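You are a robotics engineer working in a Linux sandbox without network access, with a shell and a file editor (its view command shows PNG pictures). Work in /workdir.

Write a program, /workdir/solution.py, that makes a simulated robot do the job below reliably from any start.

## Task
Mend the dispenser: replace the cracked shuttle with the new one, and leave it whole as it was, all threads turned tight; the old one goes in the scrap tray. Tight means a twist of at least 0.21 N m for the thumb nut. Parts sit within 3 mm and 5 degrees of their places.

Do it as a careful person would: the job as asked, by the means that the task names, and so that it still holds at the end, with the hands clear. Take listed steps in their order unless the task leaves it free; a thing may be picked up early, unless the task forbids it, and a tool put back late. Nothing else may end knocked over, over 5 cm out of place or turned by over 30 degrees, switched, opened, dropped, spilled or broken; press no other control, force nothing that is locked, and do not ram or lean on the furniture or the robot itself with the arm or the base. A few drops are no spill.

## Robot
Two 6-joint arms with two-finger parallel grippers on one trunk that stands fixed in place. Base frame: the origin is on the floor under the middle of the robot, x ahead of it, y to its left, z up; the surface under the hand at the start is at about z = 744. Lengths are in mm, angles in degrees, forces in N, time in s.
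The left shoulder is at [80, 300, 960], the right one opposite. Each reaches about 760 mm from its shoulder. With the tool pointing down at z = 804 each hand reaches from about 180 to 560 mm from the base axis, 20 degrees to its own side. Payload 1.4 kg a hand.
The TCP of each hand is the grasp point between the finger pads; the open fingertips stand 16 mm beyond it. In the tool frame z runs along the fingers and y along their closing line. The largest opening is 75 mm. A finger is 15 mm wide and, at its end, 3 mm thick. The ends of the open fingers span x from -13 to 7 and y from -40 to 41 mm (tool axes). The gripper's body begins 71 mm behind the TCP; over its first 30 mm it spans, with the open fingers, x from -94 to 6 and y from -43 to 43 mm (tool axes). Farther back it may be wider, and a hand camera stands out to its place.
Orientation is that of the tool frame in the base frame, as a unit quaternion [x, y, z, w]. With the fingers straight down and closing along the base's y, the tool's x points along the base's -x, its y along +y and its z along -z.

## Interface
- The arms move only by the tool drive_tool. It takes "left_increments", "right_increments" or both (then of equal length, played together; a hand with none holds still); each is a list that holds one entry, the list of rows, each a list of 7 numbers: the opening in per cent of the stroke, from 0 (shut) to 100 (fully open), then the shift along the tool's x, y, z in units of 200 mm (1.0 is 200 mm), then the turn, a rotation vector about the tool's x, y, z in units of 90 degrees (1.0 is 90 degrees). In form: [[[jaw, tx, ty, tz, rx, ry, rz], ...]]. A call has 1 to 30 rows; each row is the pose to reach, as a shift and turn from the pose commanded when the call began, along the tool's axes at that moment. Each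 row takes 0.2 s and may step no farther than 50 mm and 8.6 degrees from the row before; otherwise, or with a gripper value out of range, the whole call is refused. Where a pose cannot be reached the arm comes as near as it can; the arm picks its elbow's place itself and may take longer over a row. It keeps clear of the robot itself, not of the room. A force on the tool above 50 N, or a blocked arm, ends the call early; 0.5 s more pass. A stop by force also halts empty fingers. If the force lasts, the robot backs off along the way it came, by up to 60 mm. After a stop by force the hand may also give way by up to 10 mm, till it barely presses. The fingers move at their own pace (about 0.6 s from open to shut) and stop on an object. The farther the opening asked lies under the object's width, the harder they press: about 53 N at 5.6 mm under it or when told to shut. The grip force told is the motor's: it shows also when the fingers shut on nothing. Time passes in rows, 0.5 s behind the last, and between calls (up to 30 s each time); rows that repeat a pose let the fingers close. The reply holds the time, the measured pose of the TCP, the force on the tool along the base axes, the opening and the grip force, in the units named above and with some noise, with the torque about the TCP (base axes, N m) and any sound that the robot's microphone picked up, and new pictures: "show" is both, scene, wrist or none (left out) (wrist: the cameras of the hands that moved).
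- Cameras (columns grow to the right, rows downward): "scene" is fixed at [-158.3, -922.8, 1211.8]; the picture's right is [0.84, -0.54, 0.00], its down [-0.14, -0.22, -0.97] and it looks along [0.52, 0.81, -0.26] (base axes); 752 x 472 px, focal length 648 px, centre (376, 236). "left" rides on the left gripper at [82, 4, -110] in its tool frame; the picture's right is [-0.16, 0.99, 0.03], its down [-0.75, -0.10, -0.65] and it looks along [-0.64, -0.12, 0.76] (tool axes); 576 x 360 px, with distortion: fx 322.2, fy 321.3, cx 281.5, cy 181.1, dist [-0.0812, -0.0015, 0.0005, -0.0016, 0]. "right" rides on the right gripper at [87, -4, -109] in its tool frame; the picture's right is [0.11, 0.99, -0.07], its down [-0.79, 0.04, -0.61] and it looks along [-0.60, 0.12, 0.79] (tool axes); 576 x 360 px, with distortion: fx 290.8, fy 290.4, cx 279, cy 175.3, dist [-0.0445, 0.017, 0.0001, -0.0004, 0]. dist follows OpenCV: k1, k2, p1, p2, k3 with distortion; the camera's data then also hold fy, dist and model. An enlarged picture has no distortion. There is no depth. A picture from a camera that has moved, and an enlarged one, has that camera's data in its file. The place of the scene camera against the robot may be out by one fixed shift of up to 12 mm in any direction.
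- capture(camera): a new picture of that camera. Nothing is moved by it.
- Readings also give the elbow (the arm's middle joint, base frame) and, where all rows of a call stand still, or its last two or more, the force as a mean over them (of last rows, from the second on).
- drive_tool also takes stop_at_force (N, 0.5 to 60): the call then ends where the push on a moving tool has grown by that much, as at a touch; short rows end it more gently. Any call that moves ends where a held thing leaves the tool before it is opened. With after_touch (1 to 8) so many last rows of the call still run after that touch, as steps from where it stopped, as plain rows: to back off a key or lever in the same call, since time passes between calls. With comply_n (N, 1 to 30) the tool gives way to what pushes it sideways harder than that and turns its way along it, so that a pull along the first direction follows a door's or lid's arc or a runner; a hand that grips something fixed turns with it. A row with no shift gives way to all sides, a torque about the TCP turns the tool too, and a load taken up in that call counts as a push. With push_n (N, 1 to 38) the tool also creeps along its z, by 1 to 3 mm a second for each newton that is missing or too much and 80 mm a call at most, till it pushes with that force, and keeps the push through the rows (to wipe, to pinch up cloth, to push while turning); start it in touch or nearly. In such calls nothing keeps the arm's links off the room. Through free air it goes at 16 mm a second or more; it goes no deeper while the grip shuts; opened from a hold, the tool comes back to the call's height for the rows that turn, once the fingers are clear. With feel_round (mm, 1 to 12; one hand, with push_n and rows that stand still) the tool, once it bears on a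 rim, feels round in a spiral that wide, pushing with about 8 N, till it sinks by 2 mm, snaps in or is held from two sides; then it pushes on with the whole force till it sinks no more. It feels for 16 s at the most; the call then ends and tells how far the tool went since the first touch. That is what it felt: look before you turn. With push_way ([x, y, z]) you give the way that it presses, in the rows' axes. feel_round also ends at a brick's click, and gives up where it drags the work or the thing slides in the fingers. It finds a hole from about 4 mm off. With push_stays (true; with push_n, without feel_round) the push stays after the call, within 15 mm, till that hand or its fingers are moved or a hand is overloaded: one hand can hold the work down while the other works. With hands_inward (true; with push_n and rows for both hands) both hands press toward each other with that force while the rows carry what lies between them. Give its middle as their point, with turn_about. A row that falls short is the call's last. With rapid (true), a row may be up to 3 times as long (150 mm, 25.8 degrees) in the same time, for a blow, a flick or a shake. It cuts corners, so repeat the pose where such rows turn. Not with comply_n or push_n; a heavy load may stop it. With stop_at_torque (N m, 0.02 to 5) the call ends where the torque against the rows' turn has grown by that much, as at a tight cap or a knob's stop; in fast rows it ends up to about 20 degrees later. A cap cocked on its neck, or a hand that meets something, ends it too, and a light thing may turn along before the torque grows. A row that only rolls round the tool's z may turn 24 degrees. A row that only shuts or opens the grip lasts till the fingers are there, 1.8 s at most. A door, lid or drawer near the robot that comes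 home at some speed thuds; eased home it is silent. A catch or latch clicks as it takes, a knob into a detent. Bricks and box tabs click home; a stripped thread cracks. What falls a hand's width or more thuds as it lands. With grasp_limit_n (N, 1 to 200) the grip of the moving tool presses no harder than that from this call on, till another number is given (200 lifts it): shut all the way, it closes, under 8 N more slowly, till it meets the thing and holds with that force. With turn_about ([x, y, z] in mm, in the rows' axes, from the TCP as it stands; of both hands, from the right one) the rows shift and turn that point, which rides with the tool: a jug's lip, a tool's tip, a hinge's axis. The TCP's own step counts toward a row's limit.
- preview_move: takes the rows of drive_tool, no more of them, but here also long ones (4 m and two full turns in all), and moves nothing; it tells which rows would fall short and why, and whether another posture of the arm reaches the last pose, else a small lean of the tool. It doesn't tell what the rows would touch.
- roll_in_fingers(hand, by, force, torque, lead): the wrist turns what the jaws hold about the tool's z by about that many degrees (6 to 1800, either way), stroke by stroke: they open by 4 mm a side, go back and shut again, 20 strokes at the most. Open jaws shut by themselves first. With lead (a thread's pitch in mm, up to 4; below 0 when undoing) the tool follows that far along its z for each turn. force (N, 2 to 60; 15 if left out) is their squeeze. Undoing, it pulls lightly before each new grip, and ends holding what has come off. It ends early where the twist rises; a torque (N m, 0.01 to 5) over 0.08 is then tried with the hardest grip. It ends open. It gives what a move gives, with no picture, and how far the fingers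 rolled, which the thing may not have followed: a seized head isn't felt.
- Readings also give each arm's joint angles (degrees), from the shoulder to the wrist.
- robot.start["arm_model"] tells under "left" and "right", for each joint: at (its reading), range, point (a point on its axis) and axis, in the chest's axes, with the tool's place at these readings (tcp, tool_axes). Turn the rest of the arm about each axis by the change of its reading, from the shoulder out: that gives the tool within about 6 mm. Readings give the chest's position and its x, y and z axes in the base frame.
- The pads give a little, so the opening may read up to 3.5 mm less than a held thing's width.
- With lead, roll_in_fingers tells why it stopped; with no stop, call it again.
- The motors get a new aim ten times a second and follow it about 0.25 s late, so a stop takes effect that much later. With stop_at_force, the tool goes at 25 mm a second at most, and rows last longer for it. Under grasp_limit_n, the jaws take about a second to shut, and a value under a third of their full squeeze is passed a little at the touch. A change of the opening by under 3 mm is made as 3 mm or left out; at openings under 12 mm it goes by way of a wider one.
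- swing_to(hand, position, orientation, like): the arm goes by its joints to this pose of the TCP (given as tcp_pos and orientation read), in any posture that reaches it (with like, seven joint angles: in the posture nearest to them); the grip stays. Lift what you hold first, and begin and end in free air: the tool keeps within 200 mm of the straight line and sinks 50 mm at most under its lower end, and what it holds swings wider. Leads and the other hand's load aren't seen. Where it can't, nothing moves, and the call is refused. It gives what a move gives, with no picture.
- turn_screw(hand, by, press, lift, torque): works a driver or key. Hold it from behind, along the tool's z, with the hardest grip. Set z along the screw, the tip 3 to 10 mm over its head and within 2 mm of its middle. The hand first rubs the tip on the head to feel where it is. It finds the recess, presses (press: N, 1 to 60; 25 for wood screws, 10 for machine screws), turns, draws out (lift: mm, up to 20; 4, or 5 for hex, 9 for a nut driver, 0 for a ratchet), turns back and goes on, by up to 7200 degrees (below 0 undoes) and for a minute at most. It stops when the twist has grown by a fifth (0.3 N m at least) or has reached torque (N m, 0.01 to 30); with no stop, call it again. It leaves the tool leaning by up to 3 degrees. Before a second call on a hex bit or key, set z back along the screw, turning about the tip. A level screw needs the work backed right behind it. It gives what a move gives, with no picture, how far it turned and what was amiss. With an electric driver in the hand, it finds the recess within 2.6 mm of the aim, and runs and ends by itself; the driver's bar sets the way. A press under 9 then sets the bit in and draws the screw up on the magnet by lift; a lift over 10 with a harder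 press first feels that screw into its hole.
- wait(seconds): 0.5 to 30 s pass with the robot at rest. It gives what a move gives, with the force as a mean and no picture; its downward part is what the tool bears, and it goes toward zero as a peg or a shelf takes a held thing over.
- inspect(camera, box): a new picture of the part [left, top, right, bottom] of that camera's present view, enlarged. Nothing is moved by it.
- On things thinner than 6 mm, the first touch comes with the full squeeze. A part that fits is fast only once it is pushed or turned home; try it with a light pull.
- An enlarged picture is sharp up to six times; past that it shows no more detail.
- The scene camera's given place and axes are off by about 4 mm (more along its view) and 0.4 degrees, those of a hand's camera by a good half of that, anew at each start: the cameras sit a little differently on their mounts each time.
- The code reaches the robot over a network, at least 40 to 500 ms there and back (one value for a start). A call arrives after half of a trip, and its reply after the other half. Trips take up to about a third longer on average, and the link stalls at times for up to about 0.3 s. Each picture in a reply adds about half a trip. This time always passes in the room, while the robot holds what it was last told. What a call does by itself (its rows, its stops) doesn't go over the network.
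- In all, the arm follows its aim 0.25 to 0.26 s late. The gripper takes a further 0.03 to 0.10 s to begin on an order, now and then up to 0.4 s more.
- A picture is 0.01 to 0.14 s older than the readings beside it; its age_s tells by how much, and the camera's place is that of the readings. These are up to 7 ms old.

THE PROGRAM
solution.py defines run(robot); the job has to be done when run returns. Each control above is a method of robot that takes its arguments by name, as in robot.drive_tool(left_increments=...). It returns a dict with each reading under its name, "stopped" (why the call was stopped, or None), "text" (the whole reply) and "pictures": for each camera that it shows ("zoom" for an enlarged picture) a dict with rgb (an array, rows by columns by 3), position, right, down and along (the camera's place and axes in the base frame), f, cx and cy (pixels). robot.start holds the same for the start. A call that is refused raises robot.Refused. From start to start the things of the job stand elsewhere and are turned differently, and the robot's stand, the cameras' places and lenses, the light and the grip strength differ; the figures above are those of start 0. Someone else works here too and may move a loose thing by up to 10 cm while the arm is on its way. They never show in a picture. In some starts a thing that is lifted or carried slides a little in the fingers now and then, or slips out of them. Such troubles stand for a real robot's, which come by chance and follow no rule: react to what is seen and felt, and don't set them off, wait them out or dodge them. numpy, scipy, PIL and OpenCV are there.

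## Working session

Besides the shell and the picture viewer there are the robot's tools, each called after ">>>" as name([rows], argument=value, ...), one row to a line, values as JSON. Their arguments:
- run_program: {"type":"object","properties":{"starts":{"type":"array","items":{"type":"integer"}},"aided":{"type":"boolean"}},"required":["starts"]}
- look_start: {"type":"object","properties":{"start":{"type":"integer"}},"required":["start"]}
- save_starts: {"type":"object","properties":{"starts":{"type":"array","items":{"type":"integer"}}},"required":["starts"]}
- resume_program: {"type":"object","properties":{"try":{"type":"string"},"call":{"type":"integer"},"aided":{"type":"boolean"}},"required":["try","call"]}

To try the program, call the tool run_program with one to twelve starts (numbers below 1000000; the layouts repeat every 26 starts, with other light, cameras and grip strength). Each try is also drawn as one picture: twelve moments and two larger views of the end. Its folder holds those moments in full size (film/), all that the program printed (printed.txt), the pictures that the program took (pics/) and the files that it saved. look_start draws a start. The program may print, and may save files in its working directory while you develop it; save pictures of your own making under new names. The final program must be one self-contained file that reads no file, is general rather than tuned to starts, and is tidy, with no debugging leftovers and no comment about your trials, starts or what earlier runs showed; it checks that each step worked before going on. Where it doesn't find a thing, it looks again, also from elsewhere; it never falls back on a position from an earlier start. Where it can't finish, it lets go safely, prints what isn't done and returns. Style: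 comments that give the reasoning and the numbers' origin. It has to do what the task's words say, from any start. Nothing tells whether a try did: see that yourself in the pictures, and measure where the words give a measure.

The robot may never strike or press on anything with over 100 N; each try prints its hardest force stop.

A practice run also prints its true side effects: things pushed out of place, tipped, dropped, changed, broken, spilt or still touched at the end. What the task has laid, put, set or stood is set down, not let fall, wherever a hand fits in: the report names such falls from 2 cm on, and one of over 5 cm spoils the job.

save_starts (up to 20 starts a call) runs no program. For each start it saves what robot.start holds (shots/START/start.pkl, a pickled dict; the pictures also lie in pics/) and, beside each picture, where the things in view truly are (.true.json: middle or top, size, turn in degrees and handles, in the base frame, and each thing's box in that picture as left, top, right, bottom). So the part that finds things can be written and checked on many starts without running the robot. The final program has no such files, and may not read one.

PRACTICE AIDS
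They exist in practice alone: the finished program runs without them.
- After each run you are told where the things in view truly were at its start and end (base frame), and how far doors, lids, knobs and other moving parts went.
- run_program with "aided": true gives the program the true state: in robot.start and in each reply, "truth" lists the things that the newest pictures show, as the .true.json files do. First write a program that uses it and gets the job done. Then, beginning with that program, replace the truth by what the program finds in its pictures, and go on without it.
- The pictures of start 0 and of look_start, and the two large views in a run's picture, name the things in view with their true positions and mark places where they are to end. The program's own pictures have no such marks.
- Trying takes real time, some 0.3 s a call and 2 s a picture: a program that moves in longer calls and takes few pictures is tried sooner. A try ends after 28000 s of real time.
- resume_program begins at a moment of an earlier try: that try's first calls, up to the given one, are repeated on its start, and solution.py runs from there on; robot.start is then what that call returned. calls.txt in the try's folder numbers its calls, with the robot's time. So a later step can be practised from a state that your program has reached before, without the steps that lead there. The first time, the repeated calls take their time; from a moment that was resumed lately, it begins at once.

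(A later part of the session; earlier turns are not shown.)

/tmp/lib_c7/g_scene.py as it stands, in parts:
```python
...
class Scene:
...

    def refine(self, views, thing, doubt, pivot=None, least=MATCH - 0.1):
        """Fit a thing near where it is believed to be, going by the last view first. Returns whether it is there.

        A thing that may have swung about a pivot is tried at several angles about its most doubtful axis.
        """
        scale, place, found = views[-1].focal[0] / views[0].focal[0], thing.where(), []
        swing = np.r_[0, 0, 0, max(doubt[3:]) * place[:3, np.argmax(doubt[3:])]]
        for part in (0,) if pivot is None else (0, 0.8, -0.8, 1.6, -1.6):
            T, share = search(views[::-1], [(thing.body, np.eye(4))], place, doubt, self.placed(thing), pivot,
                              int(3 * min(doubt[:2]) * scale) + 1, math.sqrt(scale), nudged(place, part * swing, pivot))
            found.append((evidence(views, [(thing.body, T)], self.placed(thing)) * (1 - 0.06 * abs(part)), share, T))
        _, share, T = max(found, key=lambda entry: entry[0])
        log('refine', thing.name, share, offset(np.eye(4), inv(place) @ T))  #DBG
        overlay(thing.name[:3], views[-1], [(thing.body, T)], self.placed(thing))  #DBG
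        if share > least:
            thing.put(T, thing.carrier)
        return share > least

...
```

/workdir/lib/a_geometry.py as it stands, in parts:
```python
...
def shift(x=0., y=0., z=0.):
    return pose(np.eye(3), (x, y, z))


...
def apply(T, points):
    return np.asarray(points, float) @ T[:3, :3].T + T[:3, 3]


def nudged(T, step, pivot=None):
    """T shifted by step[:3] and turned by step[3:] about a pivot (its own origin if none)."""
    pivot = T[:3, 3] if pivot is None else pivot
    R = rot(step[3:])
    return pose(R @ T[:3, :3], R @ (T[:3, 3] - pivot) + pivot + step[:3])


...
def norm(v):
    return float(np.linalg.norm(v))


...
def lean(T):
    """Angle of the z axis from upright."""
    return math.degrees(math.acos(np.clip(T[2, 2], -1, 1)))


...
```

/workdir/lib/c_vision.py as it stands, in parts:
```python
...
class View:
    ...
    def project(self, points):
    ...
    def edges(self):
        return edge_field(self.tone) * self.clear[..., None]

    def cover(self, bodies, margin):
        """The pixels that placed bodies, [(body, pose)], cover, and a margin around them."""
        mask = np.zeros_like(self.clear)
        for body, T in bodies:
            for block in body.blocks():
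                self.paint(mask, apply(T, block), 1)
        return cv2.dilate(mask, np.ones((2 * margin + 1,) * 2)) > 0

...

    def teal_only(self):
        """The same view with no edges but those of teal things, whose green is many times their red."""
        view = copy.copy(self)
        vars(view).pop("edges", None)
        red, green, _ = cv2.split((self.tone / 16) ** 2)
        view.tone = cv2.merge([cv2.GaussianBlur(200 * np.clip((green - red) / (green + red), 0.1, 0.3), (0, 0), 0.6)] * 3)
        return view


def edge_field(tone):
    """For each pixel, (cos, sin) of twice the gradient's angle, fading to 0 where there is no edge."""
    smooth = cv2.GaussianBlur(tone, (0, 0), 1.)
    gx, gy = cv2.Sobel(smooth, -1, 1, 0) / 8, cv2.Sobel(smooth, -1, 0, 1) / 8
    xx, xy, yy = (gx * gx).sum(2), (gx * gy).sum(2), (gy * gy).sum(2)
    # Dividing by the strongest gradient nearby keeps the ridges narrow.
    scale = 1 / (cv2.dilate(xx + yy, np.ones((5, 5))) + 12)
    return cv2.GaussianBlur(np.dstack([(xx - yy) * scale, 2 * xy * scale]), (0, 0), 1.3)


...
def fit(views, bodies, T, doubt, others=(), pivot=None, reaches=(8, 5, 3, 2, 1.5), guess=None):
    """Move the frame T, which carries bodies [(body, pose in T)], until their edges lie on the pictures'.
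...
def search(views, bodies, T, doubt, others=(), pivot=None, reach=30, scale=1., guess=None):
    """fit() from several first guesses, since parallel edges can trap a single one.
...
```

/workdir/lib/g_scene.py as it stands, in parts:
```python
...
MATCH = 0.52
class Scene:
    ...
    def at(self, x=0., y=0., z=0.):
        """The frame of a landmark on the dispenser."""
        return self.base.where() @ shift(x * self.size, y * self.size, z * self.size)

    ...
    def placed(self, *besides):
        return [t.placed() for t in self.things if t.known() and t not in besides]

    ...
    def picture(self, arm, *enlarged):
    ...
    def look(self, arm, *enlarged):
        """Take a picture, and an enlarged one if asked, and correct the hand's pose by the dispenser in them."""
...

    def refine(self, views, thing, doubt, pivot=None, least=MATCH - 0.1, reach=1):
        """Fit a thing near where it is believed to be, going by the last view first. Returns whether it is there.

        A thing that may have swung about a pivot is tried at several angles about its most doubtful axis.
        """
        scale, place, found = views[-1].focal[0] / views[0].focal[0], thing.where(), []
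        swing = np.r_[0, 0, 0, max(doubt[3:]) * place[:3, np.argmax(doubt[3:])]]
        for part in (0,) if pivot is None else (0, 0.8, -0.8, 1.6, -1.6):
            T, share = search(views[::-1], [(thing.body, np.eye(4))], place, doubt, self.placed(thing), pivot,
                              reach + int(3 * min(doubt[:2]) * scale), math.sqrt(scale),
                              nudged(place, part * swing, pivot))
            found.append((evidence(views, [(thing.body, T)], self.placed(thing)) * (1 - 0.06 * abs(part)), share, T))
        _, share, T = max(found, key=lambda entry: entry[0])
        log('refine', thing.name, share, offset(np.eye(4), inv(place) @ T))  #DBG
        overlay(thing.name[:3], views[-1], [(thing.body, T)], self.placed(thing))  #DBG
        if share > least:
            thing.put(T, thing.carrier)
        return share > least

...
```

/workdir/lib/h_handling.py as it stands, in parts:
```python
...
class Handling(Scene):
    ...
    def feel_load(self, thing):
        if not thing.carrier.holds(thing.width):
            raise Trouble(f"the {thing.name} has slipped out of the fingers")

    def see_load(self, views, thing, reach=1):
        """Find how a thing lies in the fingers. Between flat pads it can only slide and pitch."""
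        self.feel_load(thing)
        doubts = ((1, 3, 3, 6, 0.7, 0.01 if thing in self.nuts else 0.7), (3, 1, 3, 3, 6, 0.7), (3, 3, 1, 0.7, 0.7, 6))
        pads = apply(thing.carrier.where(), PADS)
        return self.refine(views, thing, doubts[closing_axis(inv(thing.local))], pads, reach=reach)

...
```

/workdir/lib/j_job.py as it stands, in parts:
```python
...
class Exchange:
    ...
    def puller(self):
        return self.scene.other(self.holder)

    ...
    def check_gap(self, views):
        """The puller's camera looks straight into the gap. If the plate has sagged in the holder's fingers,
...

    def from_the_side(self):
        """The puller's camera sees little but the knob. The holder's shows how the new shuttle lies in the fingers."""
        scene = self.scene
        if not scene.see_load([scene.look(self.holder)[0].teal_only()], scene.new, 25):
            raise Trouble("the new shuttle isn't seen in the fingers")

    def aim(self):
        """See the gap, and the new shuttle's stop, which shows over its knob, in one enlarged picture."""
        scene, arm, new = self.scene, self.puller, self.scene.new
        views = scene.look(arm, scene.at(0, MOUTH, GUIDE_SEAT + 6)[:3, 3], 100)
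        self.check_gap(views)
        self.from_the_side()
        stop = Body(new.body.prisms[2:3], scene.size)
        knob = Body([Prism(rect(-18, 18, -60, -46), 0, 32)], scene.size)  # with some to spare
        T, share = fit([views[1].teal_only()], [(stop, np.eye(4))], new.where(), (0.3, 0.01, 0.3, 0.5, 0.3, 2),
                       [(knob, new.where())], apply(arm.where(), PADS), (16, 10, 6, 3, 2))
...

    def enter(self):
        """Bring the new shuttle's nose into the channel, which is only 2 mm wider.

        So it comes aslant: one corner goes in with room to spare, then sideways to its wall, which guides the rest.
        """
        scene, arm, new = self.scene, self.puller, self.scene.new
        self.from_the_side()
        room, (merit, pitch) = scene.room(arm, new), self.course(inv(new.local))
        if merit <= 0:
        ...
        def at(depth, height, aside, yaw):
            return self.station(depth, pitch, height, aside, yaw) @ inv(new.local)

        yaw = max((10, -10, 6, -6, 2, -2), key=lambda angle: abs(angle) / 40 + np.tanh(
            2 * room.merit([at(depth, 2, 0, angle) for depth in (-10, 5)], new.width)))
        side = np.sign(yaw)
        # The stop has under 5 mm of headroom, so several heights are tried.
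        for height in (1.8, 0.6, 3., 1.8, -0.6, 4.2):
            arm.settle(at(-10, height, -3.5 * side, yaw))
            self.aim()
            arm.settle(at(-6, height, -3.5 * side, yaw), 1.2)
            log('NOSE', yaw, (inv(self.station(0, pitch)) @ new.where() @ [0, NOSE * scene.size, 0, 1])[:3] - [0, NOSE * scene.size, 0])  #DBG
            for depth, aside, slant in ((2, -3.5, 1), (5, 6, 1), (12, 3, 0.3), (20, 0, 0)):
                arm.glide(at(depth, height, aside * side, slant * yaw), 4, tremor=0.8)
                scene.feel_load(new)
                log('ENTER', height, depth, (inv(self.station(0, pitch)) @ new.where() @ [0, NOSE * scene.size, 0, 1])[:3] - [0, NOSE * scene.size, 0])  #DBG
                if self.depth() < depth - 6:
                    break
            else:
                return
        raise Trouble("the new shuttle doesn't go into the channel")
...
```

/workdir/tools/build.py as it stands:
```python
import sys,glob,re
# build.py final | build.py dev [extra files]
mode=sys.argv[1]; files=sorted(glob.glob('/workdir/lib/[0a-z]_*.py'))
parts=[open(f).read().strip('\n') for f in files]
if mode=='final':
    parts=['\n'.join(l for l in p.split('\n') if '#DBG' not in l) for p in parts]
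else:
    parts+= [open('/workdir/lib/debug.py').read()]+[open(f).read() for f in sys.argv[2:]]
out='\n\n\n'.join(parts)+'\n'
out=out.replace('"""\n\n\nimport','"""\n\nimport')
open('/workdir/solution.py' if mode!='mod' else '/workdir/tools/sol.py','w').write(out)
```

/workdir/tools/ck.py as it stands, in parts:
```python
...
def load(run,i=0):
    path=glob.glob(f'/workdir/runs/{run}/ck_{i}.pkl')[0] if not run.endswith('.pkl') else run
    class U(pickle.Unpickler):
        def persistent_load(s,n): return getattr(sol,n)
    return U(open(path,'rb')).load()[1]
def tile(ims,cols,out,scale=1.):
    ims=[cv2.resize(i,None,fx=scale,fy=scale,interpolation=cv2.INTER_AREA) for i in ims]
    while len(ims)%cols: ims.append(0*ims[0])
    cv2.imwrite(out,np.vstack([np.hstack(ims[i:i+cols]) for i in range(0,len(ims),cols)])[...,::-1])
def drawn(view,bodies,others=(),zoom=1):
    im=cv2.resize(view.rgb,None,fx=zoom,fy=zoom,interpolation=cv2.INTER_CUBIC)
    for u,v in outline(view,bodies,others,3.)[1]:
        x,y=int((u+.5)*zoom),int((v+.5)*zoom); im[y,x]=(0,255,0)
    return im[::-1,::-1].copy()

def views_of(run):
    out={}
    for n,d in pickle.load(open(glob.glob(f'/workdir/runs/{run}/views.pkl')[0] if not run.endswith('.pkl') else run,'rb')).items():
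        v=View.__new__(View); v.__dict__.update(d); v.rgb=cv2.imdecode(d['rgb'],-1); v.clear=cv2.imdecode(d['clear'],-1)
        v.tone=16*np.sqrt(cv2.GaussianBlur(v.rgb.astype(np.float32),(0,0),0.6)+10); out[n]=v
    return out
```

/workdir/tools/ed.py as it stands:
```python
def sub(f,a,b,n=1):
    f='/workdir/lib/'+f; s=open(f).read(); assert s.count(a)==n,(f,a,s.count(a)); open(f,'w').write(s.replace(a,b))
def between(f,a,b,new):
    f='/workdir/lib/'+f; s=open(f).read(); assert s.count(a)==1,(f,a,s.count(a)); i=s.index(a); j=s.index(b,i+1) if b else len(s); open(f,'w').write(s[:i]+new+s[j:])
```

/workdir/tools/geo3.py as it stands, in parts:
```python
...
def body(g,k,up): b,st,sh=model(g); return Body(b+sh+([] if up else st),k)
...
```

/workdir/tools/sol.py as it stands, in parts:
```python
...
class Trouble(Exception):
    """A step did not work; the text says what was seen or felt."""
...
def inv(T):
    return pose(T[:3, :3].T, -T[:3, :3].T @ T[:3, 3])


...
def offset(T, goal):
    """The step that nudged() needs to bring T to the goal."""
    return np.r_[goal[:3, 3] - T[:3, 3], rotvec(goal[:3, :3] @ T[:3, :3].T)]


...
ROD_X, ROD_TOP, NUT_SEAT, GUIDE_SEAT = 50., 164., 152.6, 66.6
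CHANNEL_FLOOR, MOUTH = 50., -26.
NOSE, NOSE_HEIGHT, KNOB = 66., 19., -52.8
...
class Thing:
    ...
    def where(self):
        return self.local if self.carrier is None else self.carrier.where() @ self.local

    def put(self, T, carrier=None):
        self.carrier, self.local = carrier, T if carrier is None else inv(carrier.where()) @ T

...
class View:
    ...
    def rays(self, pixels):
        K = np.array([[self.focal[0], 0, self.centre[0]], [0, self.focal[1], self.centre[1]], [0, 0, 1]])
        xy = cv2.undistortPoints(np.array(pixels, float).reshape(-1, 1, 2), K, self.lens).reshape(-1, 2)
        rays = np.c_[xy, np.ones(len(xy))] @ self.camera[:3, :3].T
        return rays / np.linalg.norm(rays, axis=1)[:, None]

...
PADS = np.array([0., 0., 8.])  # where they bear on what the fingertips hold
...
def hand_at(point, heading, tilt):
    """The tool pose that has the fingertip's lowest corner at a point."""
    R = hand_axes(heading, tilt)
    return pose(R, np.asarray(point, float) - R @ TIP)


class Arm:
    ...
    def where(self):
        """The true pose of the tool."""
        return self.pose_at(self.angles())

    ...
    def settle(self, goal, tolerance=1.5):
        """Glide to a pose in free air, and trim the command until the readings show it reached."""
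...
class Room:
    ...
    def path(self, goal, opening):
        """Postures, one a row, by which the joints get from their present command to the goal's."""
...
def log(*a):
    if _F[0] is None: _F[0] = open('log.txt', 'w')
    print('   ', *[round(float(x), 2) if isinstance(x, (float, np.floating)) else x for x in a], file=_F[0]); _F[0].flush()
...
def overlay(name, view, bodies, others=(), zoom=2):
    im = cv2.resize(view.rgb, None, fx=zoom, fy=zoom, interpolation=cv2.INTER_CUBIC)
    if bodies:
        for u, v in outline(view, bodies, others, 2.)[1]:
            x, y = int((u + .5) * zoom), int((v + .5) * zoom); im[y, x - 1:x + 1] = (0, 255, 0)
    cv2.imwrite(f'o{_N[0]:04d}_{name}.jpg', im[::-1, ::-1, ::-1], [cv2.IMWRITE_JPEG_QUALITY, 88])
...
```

View /tmp/v.png

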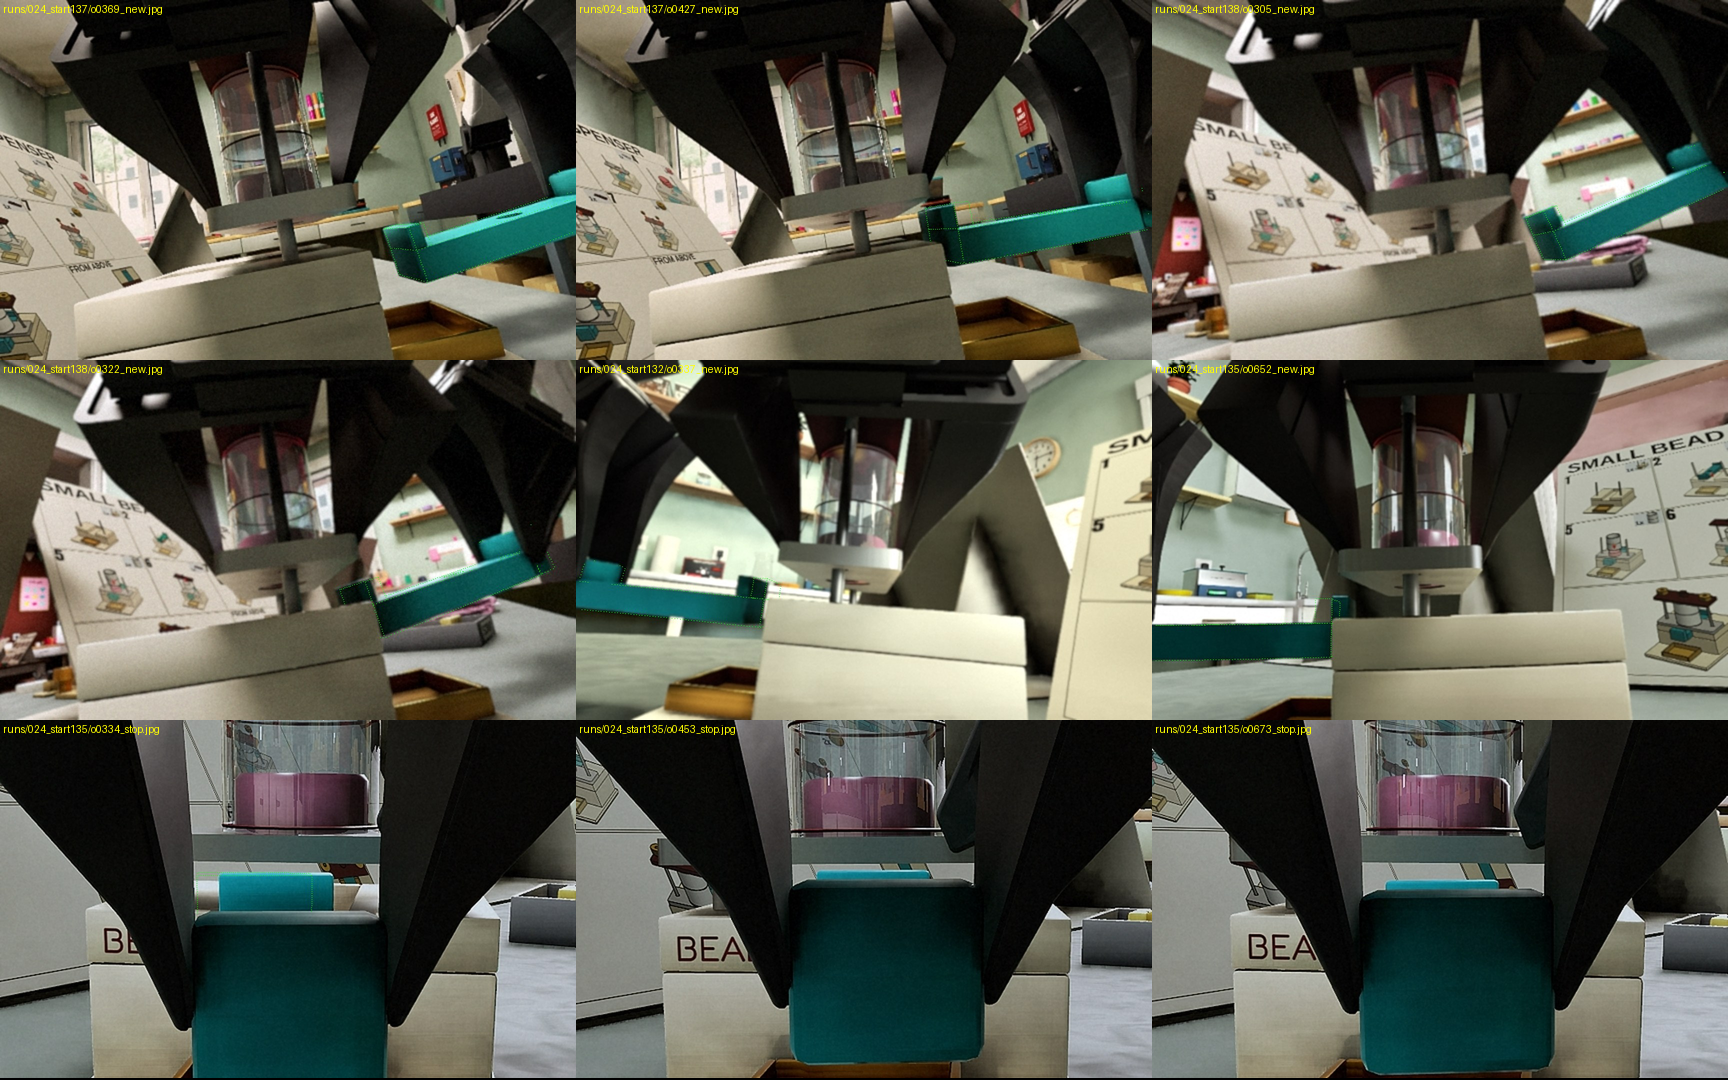

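```bash
cd /workdir && python3 tools/build.py mod && cat > /tmp/t2.py <<'E'
import sys; sys.path.insert(0,'/workdir/tools')
from ck import *
import re,os
for s in (130,131,132,135,137,138):
    run=f'024_start{s}'; job=load(run,3); V=views_of(run); L=open(f'runs/{run}/log.txt').read()
    stops=sorted(int(os.path.basename(f)[1:5]) for f in glob.glob(f'runs/{run}/o*_stop.jpg'))
    ins=[(int(a),b) for a,b in re.findall(r'#(\d+) ins (\w+)',L)]
    out=[]
    for n in stops:
        k,side=max(i for i in ins if i[0]<n); v=V[k]; arm=job.arms[side=='right']
        tool=v.camera@inv(arm.mount)
        r,g,_=cv2.split((v.tone/16)**2); m=(g>1.7*r).astype(np.uint8)
        cnt,lab,st,_=cv2.connectedComponentsWithStats(m); m=lab==1+np.argmax(st[1:,4])
        px=np.argwhere(m)[:,::-1]; rays=v.rays(px)@tool[:3,:3]; eye=arm.mount[:3,3]
        el=np.degrees(np.arctan2(-rays[:,0],rays[:,2])); y=eye[1]+rays[:,1]/np.hypot(rays[:,0],rays[:,2])*(137+121*job.size)
        top=el>el.max()-0.25
        out.append((round((y[top].min()+y[top].max())/2,1),round(np.ptp(y[top]))))
    print(s,side,[(float(a),b) for a,b in out])
E
python3 /tmp/t2.py; grep -n "def picture" -A32 lib/d_arm.py; grep -n "def learn_mount" -A32 lib/d_arm.py; sed -n 55,93p lib/b_shapes.py
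```

```text
130 right [(-0.1, 33), (-0.0, 33), (-0.1, 33), (0.1, 33), (-0.1, 33), (-0.1, 33), (0.8, 33)]
131 left [(5.2, 22)]
132 left [(0.8, 30), (-10.2, 49)]
135 left [(10.6, 17), (12.0, 15), (10.8, 18), (12.0, 15), (12.6, 13), (11.7, 16), (12.2, 15), (8.1, 23), (12.5, 14), (0.6, 38), (11.5, 16), (12.6, 14), (9.2, 21), (8.9, 22), (0.5, 39), (9.0, 21), (7.8, 24), (10.0, 20), (10.9, 17), (12.5, 13), (-0.8, 28), (9.7, 19), (8.7, 21), (12.6, 13), (13.4, 12)]
137 right [(-1.3, 34), (-1.5, 34), (-1.4, 34)]
138 right [(0.7, 33), (0.1, 33)]
191:    def picture(self, around=None, span=None):
192-        """A picture of the hand's camera; enlarged to a height of `span` mm around a point if given."""
193-        camera = self.where() @ self.mount
194-        if around is None:
195-            view = View(self.link.call("capture", camera=self.side)["pictures"][self.side])
196-        else:
197-            whole = View(self.link.start["pictures"][self.side])
198-            whole.camera = camera
199-            size = np.array([whole.width, whole.height])
200-            part = np.clip(span * whole.focal[1] / norm(around - camera[:3, 3]) / whole.height, 1 / 6, 0.95)
201-            corner = np.clip(whole.project(around) - size * part / 2, 0, size * (1 - part))
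202-            box = [int(v) for v in np.r_[corner, corner + size * part]]
203-            view = View(self.link.call("inspect", camera=self.side, box=box)["pictures"]["zoom"])
204-        view.camera = camera
205-        for block in self.hand_blocks():
206-            view.paint(view.clear, apply(self.where(), block), 0)
207-        view.clear = cv2.erode(view.clear, np.ones((5, 5)))
208-        return view
209-
210-    def learn_mount(self, shots):
211-        """Find where the camera truly sits on the hand, from the outline of the black fingers.
212-
213-        shots: [(view, opening)]. The camera's given place is good to about 2 mm, its axes to 0.2 degrees.
214-        """
215-        counts = (18, 12, 3, 4, 8, 10, 10)
216-        edge = np.repeat(np.arange(7), counts)
217-        spans = np.diff(FINGER, axis=0)[edge]
218-        points = FINGER[edge] + np.concatenate([(np.arange(n) + 0.5) / n for n in counts])[:, None] * spans
219-        spans /= np.linalg.norm(spans, axis=1)[:, None]
220-        mirror, error, share = np.array([1, -1, 1]), np.zeros(3), 0.
221-        for reach in (16, 12, 9, 6, 4, 3, 2, 2):
222-            rates, misses = [], []
223-            for view, opening in shots:
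210:    def learn_mount(self, shots):
211-        """Find where the camera truly sits on the hand, from the outline of the black fingers.
212-
213-        shots: [(view, opening)]. The camera's given place is good to about 2 mm, its axes to 0.2 degrees.
214-        """
215-        counts = (18, 12, 3, 4, 8, 10, 10)
216-        edge = np.repeat(np.arange(7), counts)
217-        spans = np.diff(FINGER, axis=0)[edge]
218-        points = FINGER[edge] + np.concatenate([(np.arange(n) + 0.5) / n for n in counts])[:, None] * spans
219-        spans /= np.linalg.norm(spans, axis=1)[:, None]
220-        mirror, error, share = np.array([1, -1, 1]), np.zeros(3), 0.
221-        for reach in (16, 12, 9, 6, 4, 3, 2, 2):
222-            rates, misses = [], []
223-            for view, opening in shots:
224-                placed, view.camera = view.camera, shift(*error) @ self.given_mount
225-                both = points + [0, opening / 2, 0]
226-                both = np.vstack([both, both * mirror])
227-                pixels, normals = view.across(both, np.vstack([spans, -spans * mirror]))
228-                steps, colours = view.profiles(pixels, normals, reach)
229-                grey = (colours.mean(2) / 16) ** 2
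230-                # The finger's edge is the steepest rise out of the dark, going outward.
231-                rise = grey[:, 2:] - grey[:, :-2]
232-                place, height = peaks(steps[1:-1], rise * (cv2.erode(grey, np.ones((1, 9)))[:, 1:-1] < 85), 1)
233-                found = (height[:, 0] > 6) & (pixels > 3).all(1) & (pixels < [view.width - 4, view.height - 4]).all(1)
234-                rates.append(np.stack([((view.project(both - 0.1 * e) - pixels) * normals).sum(1)
235-                                       for e in np.eye(3)], 1)[found] * 10)
236-                misses.append(place[found, 0])
237-                view.camera = placed
238-            J, miss = np.vstack(rates), np.concatenate(misses)
239-            weight = 3 / reach ** 2 / (1 + (miss / (0.3 * reach)) ** 2) ** 2
240-            error += np.linalg.solve(J.T @ (J * weight[:, None]) + np.eye(3) / 4, J.T @ (weight * miss) - error / 4)
241-            share = (np.abs(miss) < 0.7).sum() / (2 * len(points) * len(shots))
242-        log('mount', self.side, error, share)  #DBG

class Body:
    """A rigid thing made of prisms, at some multiple of their size."""

    def __init__(self, prisms, size=1.):
        self.prisms, self.size = prisms, size
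        self.starts = np.vstack([p.starts for p in prisms]) * size
        self.spans = np.vstack([p.ends for p in prisms]) * size - self.starts

    def edges(self, eye, step):
        """Points and directions along the edges that face the eye, a visual angle `step` apart."""
        on = np.concatenate([p.shown(eye / self.size) for p in self.prisms])
        starts, spans = self.starts[on], self.spans[on]
        to = starts + spans / 2 - eye
        angle = np.linalg.norm(np.cross(spans, to), axis=1) / (to * to).sum(1)
        total = np.r_[0, np.cumsum(angle)]
        at = np.arange(step / 2, total[-1], step)
        i = np.searchsorted(total, at, "right") - 1
        return (starts[i] + ((at - total[i]) / angle[i])[:, None] * spans[i],
                spans[i] / np.linalg.norm(spans[i], axis=1)[:, None])

    def hides(self, eye, points, grow):
        eye, hidden = eye / self.size, np.zeros(len(points), bool)
        rays = points / self.size - eye
        for prism in self.prisms:
            if not prism.hole:
                hidden |= prism.hides(eye, rays, grow)
        return hidden

    def blocks(self):
        """The corners of each solid prism."""
        return [p.starts[:2 * len(p.reach)] * self.size for p in self.prisms if not p.hole]

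    def dots(self):
        """Points on the edges, about 12 mm apart."""
        points = np.vstack([self.starts + t * self.spans for t in np.linspace(0, 1, 9)])
        return points[np.unique(np.round(points / 12), axis=0, return_index=True)[1]]
```

```bash
cd /workdir && cat tools/teal.py; sed -n 1,20p lib/a_geometry.py; grep -n "^def \|^class " lib/a_geometry.py; grep -n "def nudged" -A8 lib/a_geometry.py
```

```text
import sys; sys.path.insert(0,'/workdir/tools')
from ck import *
ims=[]
for run,ns in (('023_start111',(231,232)),('023_start123',(214,218)),('023_start118',(233,237)),('023_start121',(324,325))):
    V=views_of(run); L=open(f'/workdir/runs/{run}/log.txt').read().split('\n')
    k=[i for i,l in enumerate(L) if 'JOINT' in l][0]
    ins=[int(l.split()[0][1:]) for l in L[:k] if ' ins ' in l][-1]; cap=[int(l.split()[0][1:]) for l in L[:k] if ' cap ' in l][-1]
    for n in (ins,cap):
        v=V[n]; t=v.teal_only().tone
        ims+=[cv2.resize(x,(576,360))[::-1,::-1].copy() for x in (v.rgb,np.clip((t-20)*6,0,255).astype(np.uint8))]
    del V
tile(ims,4,'/tmp/v.png',0.66)
import contextlib
import copy
import functools
import itertools
import math

import cv2
import numpy as np
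from scipy.ndimage import binary_fill_holes
from scipy.optimize import least_squares
from scipy.spatial.distance import cdist
from scipy.spatial.transform import Rotation


class Trouble(Exception):
    """A step did not work; the text says what was seen or felt."""


# ---------------------------------------------------------------------------
# Poses (4 x 4 matrices, mm and degrees)
15:class Trouble(Exception):
23:def rot(vector):
27:def rotvec(R):
31:def about(axis, angle):
40:def pose(R, p=(0, 0, 0)):
46:def shift(x=0., y=0., z=0.):
50:def upright(p, yaw):
54:def inv(T):
58:def apply(T, points):
62:def nudged(T, step, pivot=None):
69:def offset(T, goal):
74:def norm(v):
78:def wrap(angle):
82:def bearing(v):
86:def lean(T):
91:def hand_axes(heading, tilt):
100:class Linkage:
62:def nudged(T, step, pivot=None):
63-    """T shifted by step[:3] and turned by step[3:] about a pivot (its own origin if none)."""
64-    pivot = T[:3, 3] if pivot is None else pivot
65-    R = rot(step[3:])
66-    return pose(R @ T[:3, :3], R @ (T[:3, 3] - pivot) + pivot + step[:3])
67-
68-
69-def offset(T, goal):
70-    """The step that nudged() needs to bring T to the goal."""
```

```bash
cd /workdir && python3 - <<'E'
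import sys; sys.path.insert(0,'tools')
from ed import *
between('c_vision.py','    def teal_only(self):','def edge_field','''    def teal(self):
        """Teal has much more green than red, also where it is pale or in deep shadow."""
        red, green, _ = cv2.split(self.tone ** 2)
        return green > 1.5 * red


''')
sub('a_geometry.py','import copy\n','')
sub('a_geometry.py','from scipy.ndimage import binary_fill_holes','from scipy.ndimage import binary_fill_holes, distance_transform_edt, map_coordinates')
open('lib/c_vision.py','a').write('''

def fit_in_patch(view, patch, body, T, doubt, others, pivot):
    """Like fit(), but move a body until all of it that isn't hidden lies within a patch of the picture.

    Unlike edges, a patch leads the way from far off. Returns the new T and the share of the body that is on it.
    """
    allowed = patch | view.cover(others, 1) | (view.clear == 0)
    outside = cv2.GaussianBlur(distance_transform_edt(~allowed) - distance_transform_edt(allowed), (0, 0), 0.7)
    points = body.edges(apply(inv(T), view.camera[:3, 3]), 4 / view.focal[0])[0]

    def moved(x):
        return nudged(T, np.kron(np.eye(2), T[:3, :3]) @ (x * doubt), pivot)

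    def misses(x):
        pixels = view.project(apply(moved(x), points))
        return np.r_[np.maximum(map_coordinates(outside, pixels.T[::-1], order=1, cval=-1) + 1, 0), 2 * x]

    found = moved(least_squares(misses, np.zeros(6)).x)
    shown = view.cover([(body, found)], 0)
    return found, (shown & patch).sum() / (shown.sum() + 1)
''')
E
cat tools/ed.py; grep -n "copy\.\|distanceTransform" lib/*.py; sed -n 78,90p lib/c_vision.py
python3 tools/build.py mod && cat > tools/side.py <<'E'
import sys; sys.path.insert(0,'/workdir/tools')
from ck import *
import re,os,time
ims=[]
for run in sys.argv[1:]:
    if not os.path.exists(f'runs/{run}/ck_3.pkl'): continue
    job=load(run,3); V=views_of(run); L=open(f'runs/{run}/log.txt').read(); L=L[L.index('STEP 4'):].split('STEP 5')[0]
    ins=[(int(a),b) for a,b in re.findall(r'#(\d+) ins (\w+)',L)]; caps=[(int(a),b) for a,b in re.findall(r'#(\d+) cap (\w+)',L)]
    if not ins: continue
    k,side=ins[0]; arm=job.arms[side=='right']
    n=min(c for c,s in caps if c>k and s!=side); v=V[n]
    tool=V[k].camera@inv(arm.mount)
    B=search([v],[(job.base.body,np.eye(4))],job.base.where(),(5,5,5,1,1,2))[0]
    if norm((B-job.base.where())[:3,3])>8: B=job.base.where()
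    others=[(job.base.body,B),(job.hopper.body,B@shift(z=15.7*job.size))]
    res=[]; t=time.time()
    for tilt,dy,dz in ((44,0,0),(36,5,0),(52,-5,0),(44,-6,5),(44,6,-5)):
        T0=tool@inv(hand_at((0,-52*job.size+dy,8+dz),90,tilt))
        T,share=fit_in_patch(v,v.teal(),job.new.body,T0,(0.05,3,3,6,.05,.05),others,apply(tool,PADS))
        res.append((T,share,apply(inv(B)@T,np.array([0,NOSE,27.5])*job.size)))
    print(run,n,round(res[0][1],2),np.round(res[0][2],1),'spread',np.round(np.ptp([r[2] for r in res],axis=0),1),'grasp',np.round((inv(res[0][0])@tool)[:3,3]-hand_at((0,-52*job.size,8),90,44)[:3,3],1),round(180-lean(inv(res[0][0])@tool),1),round((time.time()-t)/5,2))
    im=drawn(v,[(job.new.body,res[0][0])],others,2); im[(im==[0,255,0]).all(-1)]=(255,0,255)
    im=np.where(cv2.dilate((im==[255,0,255]).all(-1).astype(np.uint8),np.ones((2,2)))[...,None]>0,np.uint8([255,0,255]),im)
    c=(np.array([576,360])-v.project(apply(res[0][0],[0,20,12])))*2; x=int(np.clip(c[0]-210,0,1152-420)); y=int(np.clip(c[1]-110,0,720-220))
    ims.append(im[y:y+220,x:x+420])
tile(ims,4,'/tmp/v.png')
E
python3 tools/side.py 024_start13{0,1,2,5,7,8} 023_start1{18,19,20,21,22,23,24,25,26,11}
```

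```text
def sub(f,a,b,n=1):
    f='/workdir/lib/'+f; s=open(f).read(); assert s.count(a)==n,(f,a,s.count(a)); open(f,'w').write(s.replace(a,b))
def between(f,a,b,new):
    f='/workdir/lib/'+f; s=open(f).read(); assert s.count(a)==1,(f,a,s.count(a)); i=s.index(a); j=s.index(b,i+1) if b else len(s); open(f,'w').write(s[:i]+new+s[j:])
lib/f_find.py:122:    apart = CELL * cv2.distanceTransform(things, cv2.DIST_L2, 3)
lib/f_find.py:142:    inside, outside, back = (CELL * cv2.distanceTransform(area, cv2.DIST_L2, 3)

    def cover(self, bodies, margin):
        """The pixels that placed bodies, [(body, pose)], cover, and a margin around them."""
        mask = np.zeros_like(self.clear)
        for body, T in bodies:
            for block in body.blocks():
                self.paint(mask, apply(T, block), 1)
        return cv2.dilate(mask, np.ones((2 * margin + 1,) * 2)) > 0

    def coloured(self, colour):
        hue, spread, strength = colour
        smooth = cv2.GaussianBlur(self.rgb.astype(np.float32) / 255, (0, 0), 1.)
        h, s, v = cv2.split(cv2.cvtColor(smooth, cv2.COLOR_RGB2HSV))
024_start130 339 0.84 [ -2.6 -36.2  80.1] spread [0.  0.2 0.2] grasp [-0.  -0.5  0.7] 44.7 0.03
024_start131 323 0.68 [  4.3 -32.6  72.5] spread [ 1.5  8.4 15.2] grasp [ 0.  -1.4  2.7] 42.0 0.03
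024_start132 275 0.83 [ -4.5 -32.9  72.5] spread [1.2 6.9 0.1] grasp [ 0.  -0.4  1.2] 44.7 0.03
024_start135 334 0.86 [ -3.8 -35.3  72.9] spread [0.1 0.5 4.1] grasp [ 0.  -1.6  4. ] 43.7 0.03
024_start137 267 0.85 [ -6.2 -39.   83.9] spread [ 2.1  9.8 17. ] grasp [-0.   1.6  2.1] 44.7 0.03
024_start138 312 0.7 [ -8.  -34.7  79. ] spread [2.  9.5 0.2] grasp [-0.   1.8  2.1] 41.2 0.03
023_start118 237 0.9 [  0.5 -35.5  80. ] spread [ 0.1 13.6  0.6] grasp [ 0.   3.1 -0.6] 40.3 0.03Traceback (most recent call last):
  File "/workdir/tools/side.py", line 7, in <module>
    job=load(run,3); V=views_of(run); L=open(f'runs/{run}/log.txt').read(); L=L[L.index('STEP 4'):].split('STEP 5')[0]
                       ~~~~~~~~^^^^^
  File "/workdir/tools/ck.py", line 23, in views_of
    for n,d in pickle.load(open(glob.glob(f'/workdir/runs/{run}/views.pkl')[0] if not run.endswith('.pkl') else run,'rb')).items():
                                ~~~~~~~~~~~~~~~~~~~~~~~~~~~~~~~~~~~~~~~~~~~^^^
IndexError: list index out of range
```

View /tmp/v.png

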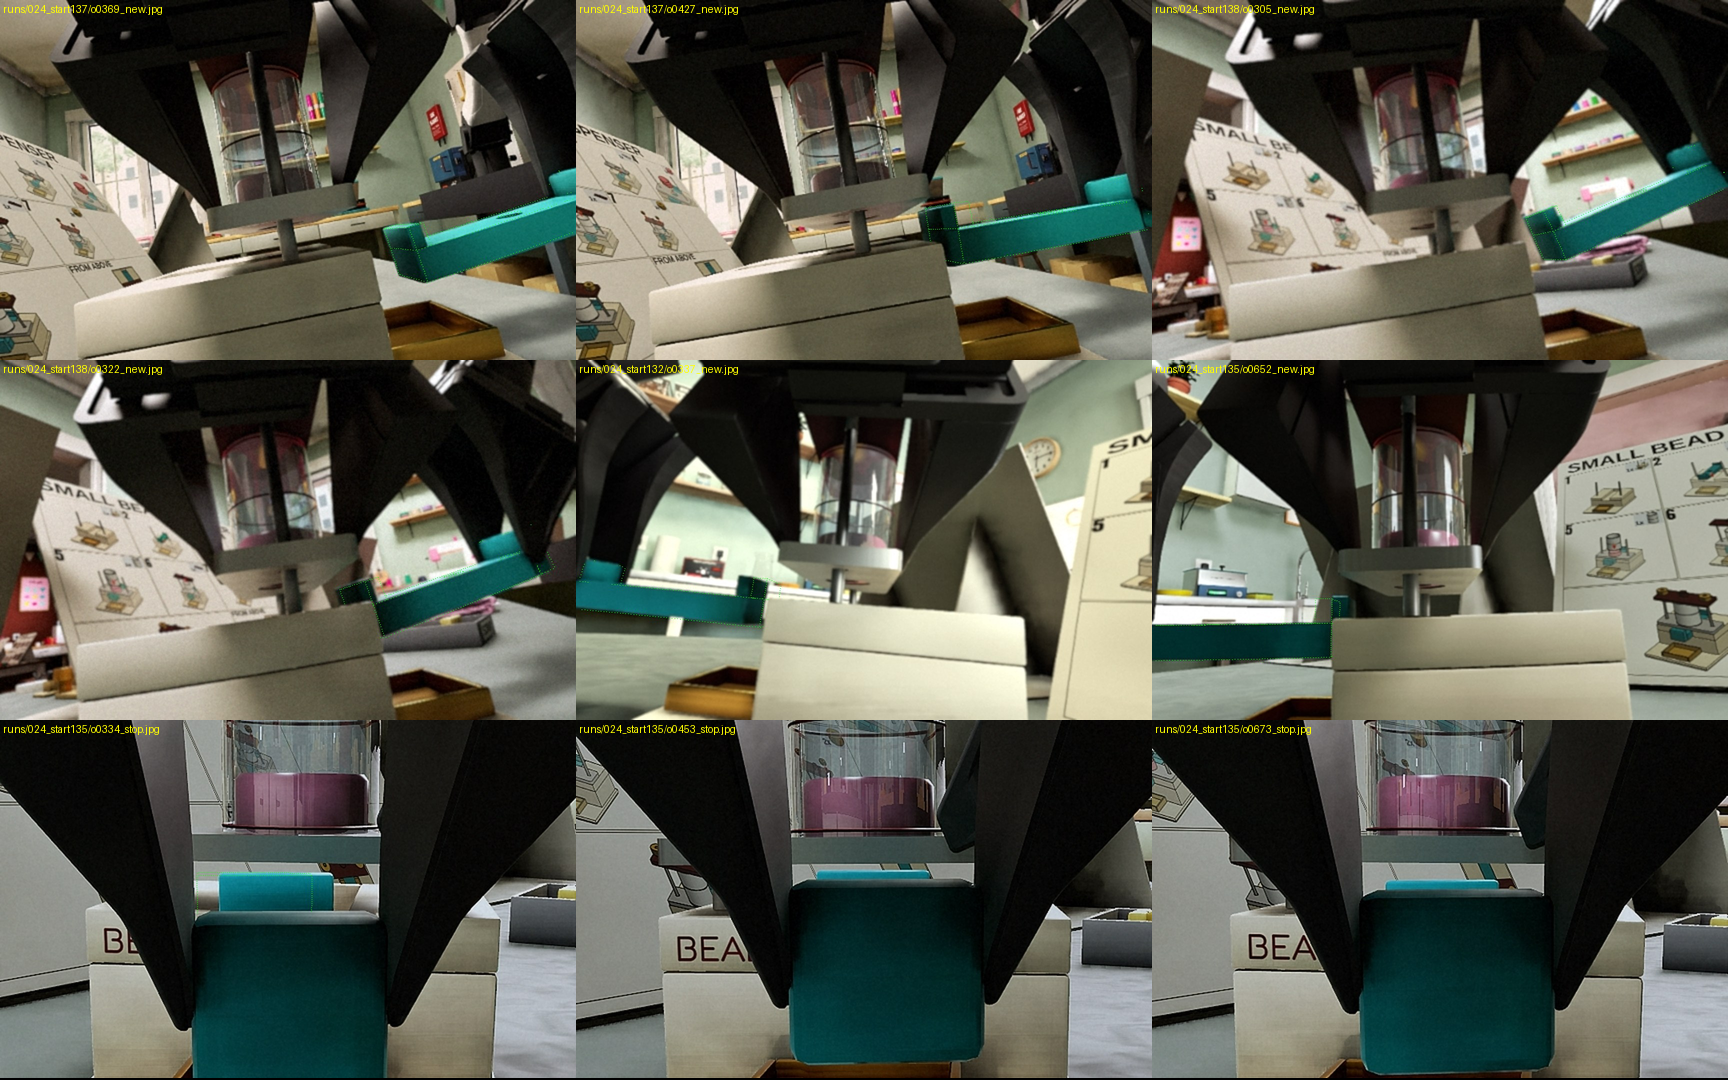

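```bash
cd /workdir && python3 - <<'E'
import sys; sys.path.insert(0,'tools')
from ed import *
between('c_vision.py','    found = moved(least_squares(misses','','''    def overlap(P):
        covered = view.cover([(body, P)], 0)
        return (covered & patch).sum() / (covered.sum() + 1)

    # From a single start the body might slip away behind what hides it.
    best = max((moved(least_squares(misses, x).x) for x in np.vstack([np.eye(6), -np.eye(6)])), key=overlap)
    return best, overlap(best)
''')
E
sed -i "s|if not os.path.exists(f'runs/{run}/ck_3.pkl')|if not os.path.exists(f'runs/{run}/ck_3.pkl') or not os.path.exists(f'runs/{run}/views.pkl')|" tools/side.py
python3 tools/build.py mod; python3 tools/side.py 024_start13{0,1,2,5,7,8} 023_start1{18,19,20,21,22,23,24,25,26,11}
```

```text
024_start130 339 0.84 [ -2.6 -36.2  80.1] spread [0.  0.2 0.2] grasp [-0.  -0.5  0.7] 44.7 0.21
024_start131 323 0.68 [  4.3 -32.6  72.5] spread [0.3 1.7 0.3] grasp [ 0.  -1.4  2.7] 42.0 0.2
024_start132 275 0.83 [ -4.5 -32.9  72.5] spread [0.2 1.  0.1] grasp [ 0.  -0.4  1.2] 44.7 0.18
024_start135 334 0.88 [ -3.8 -35.2  72.9] spread [0.  0.2 0. ] grasp [ 0.  -1.7  3.8] 43.8 0.2
024_start137 267 0.85 [ -6.2 -39.   83.9] spread [1.9 9.1 2.7] grasp [-0.   1.6  2.1] 44.7 0.18
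024_start138 312 0.7 [ -8.  -34.7  79. ] spread [0.1 0.4 0.3] grasp [-0.   1.8  2.1] 41.2 0.25
023_start118 237 0.9 [  0.5 -35.5  80. ] spread [0.  0.4 0.1] grasp [ 0.   3.1 -0.6] 40.3 0.23
023_start121 325 0.81 [ -0.2 -36.   84.4] spread [0.  0.5 0.2] grasp [ 0.   0.9 -0.7] 41.4 0.22
023_start122 285 0.78 [  2.4 -31.4  73.1] spread [0.  0.5 0.3] grasp [ 0.   0.7 -1.9] 50.0 0.24
023_start123 218 0.81 [ -1.6 -36.5  75.9] spread [0.2 6.9 0.4] grasp [-0.   3.5  2. ] 44.8 0.22
023_start111 232 0.78 [ -2.8 -33.2  82.8] spread [0.  1.4 0.4] grasp [ 0.  -0.3  2.1] 45.0 0.21
```

View /tmp/v.png

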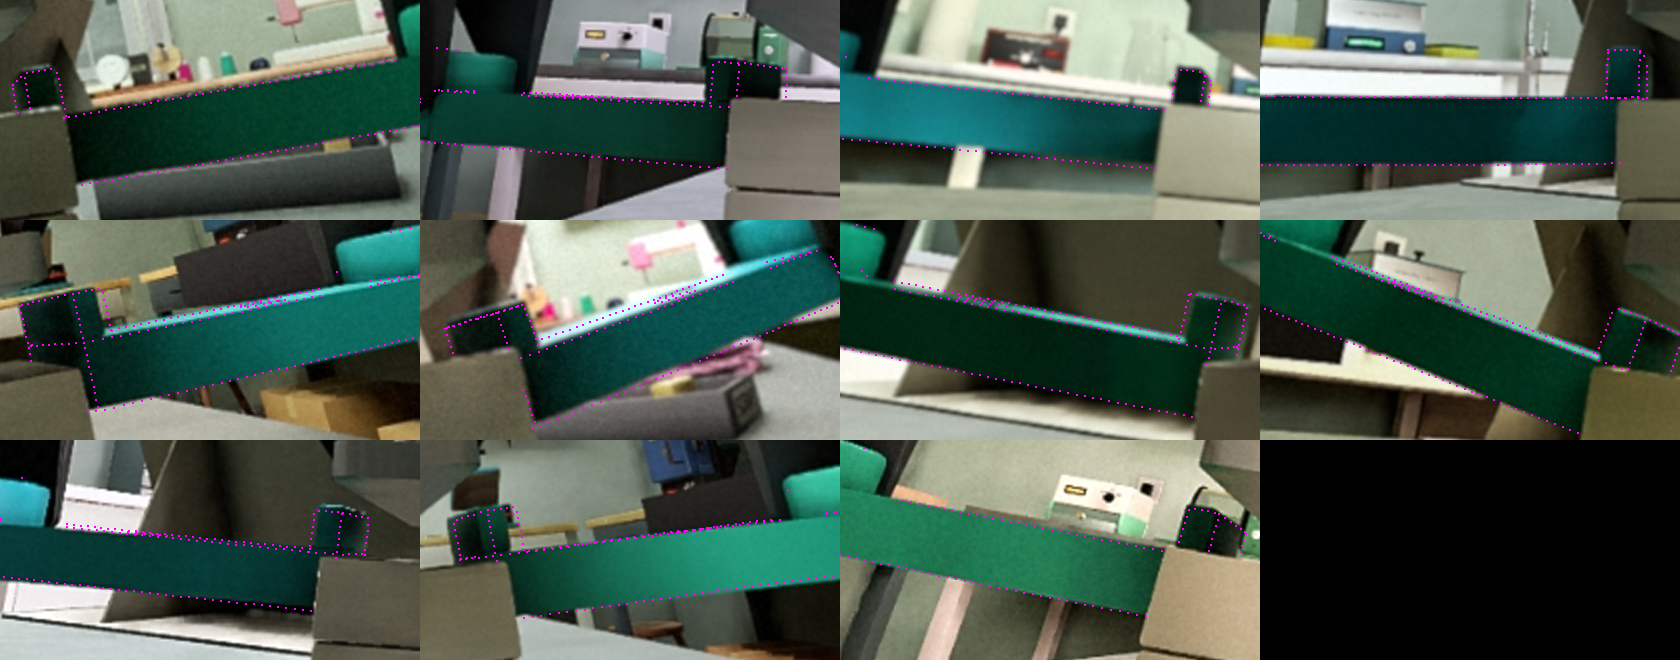

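```bash
cd /workdir && python3 - <<'E'
import sys; sys.path.insert(0,'tools')
from ed import *
sub('c_vision.py','''        red, green, _ = cv2.split(self.tone ** 2)
        return green > 1.5 * red''','''        red, green, _ = cv2.split(cv2.GaussianBlur(self.rgb.astype(np.float32), (0, 0), 0.7))
        return green > 1.5 * red + 2''')
between('j_job.py','    def from_the_side(self):','    def enter(self):','''    def from_the_side(self):
        """The puller's camera sees little but the knob. The holder's shows how the new shuttle lies in the fingers.

        Sideways the pads hold it true to 1.5 mm at the nose, which is better than this view could tell.
        """
        scene, new, view = self.scene, self.scene.new, self.scene.look(self.holder)[0]
        scene.feel_load(new)
        T, share = fit_in_patch(view, view.teal(), new.body, new.where(), (0.05, 3, 3, 6, 0.05, 0.05),
                                [scene.base.placed(), scene.hopper.placed()], apply(self.puller.where(), PADS))
        log('SIDE', share, offset(np.eye(4), inv(new.where()) @ T)); overlay('side', view, [(new.body, T)], scene.placed(new))  #DBG
        if share < 0.4:
            raise Trouble("the new shuttle isn't seen in the fingers")
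        new.put(T, self.puller)

''')
sub('j_job.py','''            arm.settle(at(-10, height, -3.5 * side, yaw))
            self.aim()
            arm.settle(at(-6, height, -3.5 * side, yaw), 1.2)''','''            arm.settle(at(-11, height, -6 * side, yaw))
            self.check_gap(scene.look(arm, scene.at(0, MOUTH, GUIDE_SEAT + 6)[:3, 3], 100))
            self.from_the_side()
            arm.settle(at(-7, height, -6 * side, yaw), 1.2)''')
sub('j_job.py','''((2, -3.5, 1), (5, 6, 1), (12, 3, 0.3), (20, 0, 0))''','''((2, -6, 1), (5, 7, 1), (12, 3, 0.3), (20, 0, 0))''')
sub('h_handling.py','''    def see_load(self, views, thing, reach=1):''','''    def see_load(self, views, thing):''')
sub('h_handling.py',''', pads, reach=reach)''',''', pads)''')
sub('g_scene.py','''least=MATCH - 0.1, reach=1):''','''least=MATCH - 0.1):''')
sub('g_scene.py','''reach + int(3 * min(doubt[:2]) * scale)''','''1 + int(3 * min(doubt[:2]) * scale)''')
E
cat tools/track.py; python3 tools/track.py 024_start131 "thumb nut,top plate,dispenser base" 130 400 | cut -c1-200| head -40
```

```text
import pickle,sys,numpy as np
run,name=sys.argv[1:3]; lo,hi=(map(int,sys.argv[3:5]) if len(sys.argv)>3 else (0,9999))
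rec=pickle.load(open(f'/workdir/runs/{run}/rec.pkl','rb')); last=None
for i,(c,a,r) in enumerate(rec):
    if not lo<=i+1<=hi or c not in('capture','inspect'): continue
    th=[(*map(int,t['centre']),int(t['yaw']),t['tilt']) for t in r.get('truth',[]) if t['name'] in name.split(',') and 'centre' in t]
    if th and th!=last: print(i+1,*th); last=th
131 (506, 147, 816, -97, 0) (511, 146, 885, -97, 0) (515, 174, 890, -22, 0) (509, 123, 890, -20, 0)
149 (506, 147, 816, -97, 0) (511, 146, 898, -96, 1) (515, 175, 903, -22, 1) (508, 124, 904, -20, 1)
152 (506, 147, 816, -97, 0) (512, 147, 898, -97, 3) (516, 176, 902, -22, 3) (510, 125, 904, -20, 3)
159 (506, 147, 816, -97, 0) (511, 148, 900, -97, 3) (515, 176, 904, -22, 3) (508, 126, 906, -20, 3)
166 (506, 147, 816, -97, 0) (511, 146, 885, -97, 0) (515, 174, 890, -22, 0) (509, 123, 890, -20, 0)
315 (506, 147, 816, -97, 0) (511, 147, 899, -97, 0) (515, 175, 904, -22, 0) (509, 124, 904, -20, 0)
318 (506, 147, 816, -97, 0) (511, 147, 901, -96, 1) (515, 175, 906, -21, 1) (509, 124, 907, -19, 1)
345 (506, 147, 816, -97, 0) (511, 147, 885, -97, 0) (475, 145, 808, -130, 180) (510, 126, 890, -27, 0)
354 (506, 147, 816, -97, 0) (511, 147, 885, -97, 0) (475, 150, 808, -137, 180) (510, 126, 890, -27, 0)
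359 (506, 147, 816, -97, 0) (511, 147, 885, -97, 0) (475, 149, 808, -135, 180) (510, 126, 890, -27, 0)
372 (506, 147, 816, -97, 0) (511, 147, 885, -97, 0) (475, 149, 808, -133, 180) (510, 126, 890, -27, 0)
386 (506, 147, 816, -97, 0) (511, 147, 885, -97, 0) (475, 149, 808, -131, 180) (510, 126, 890, -27, 0)
```

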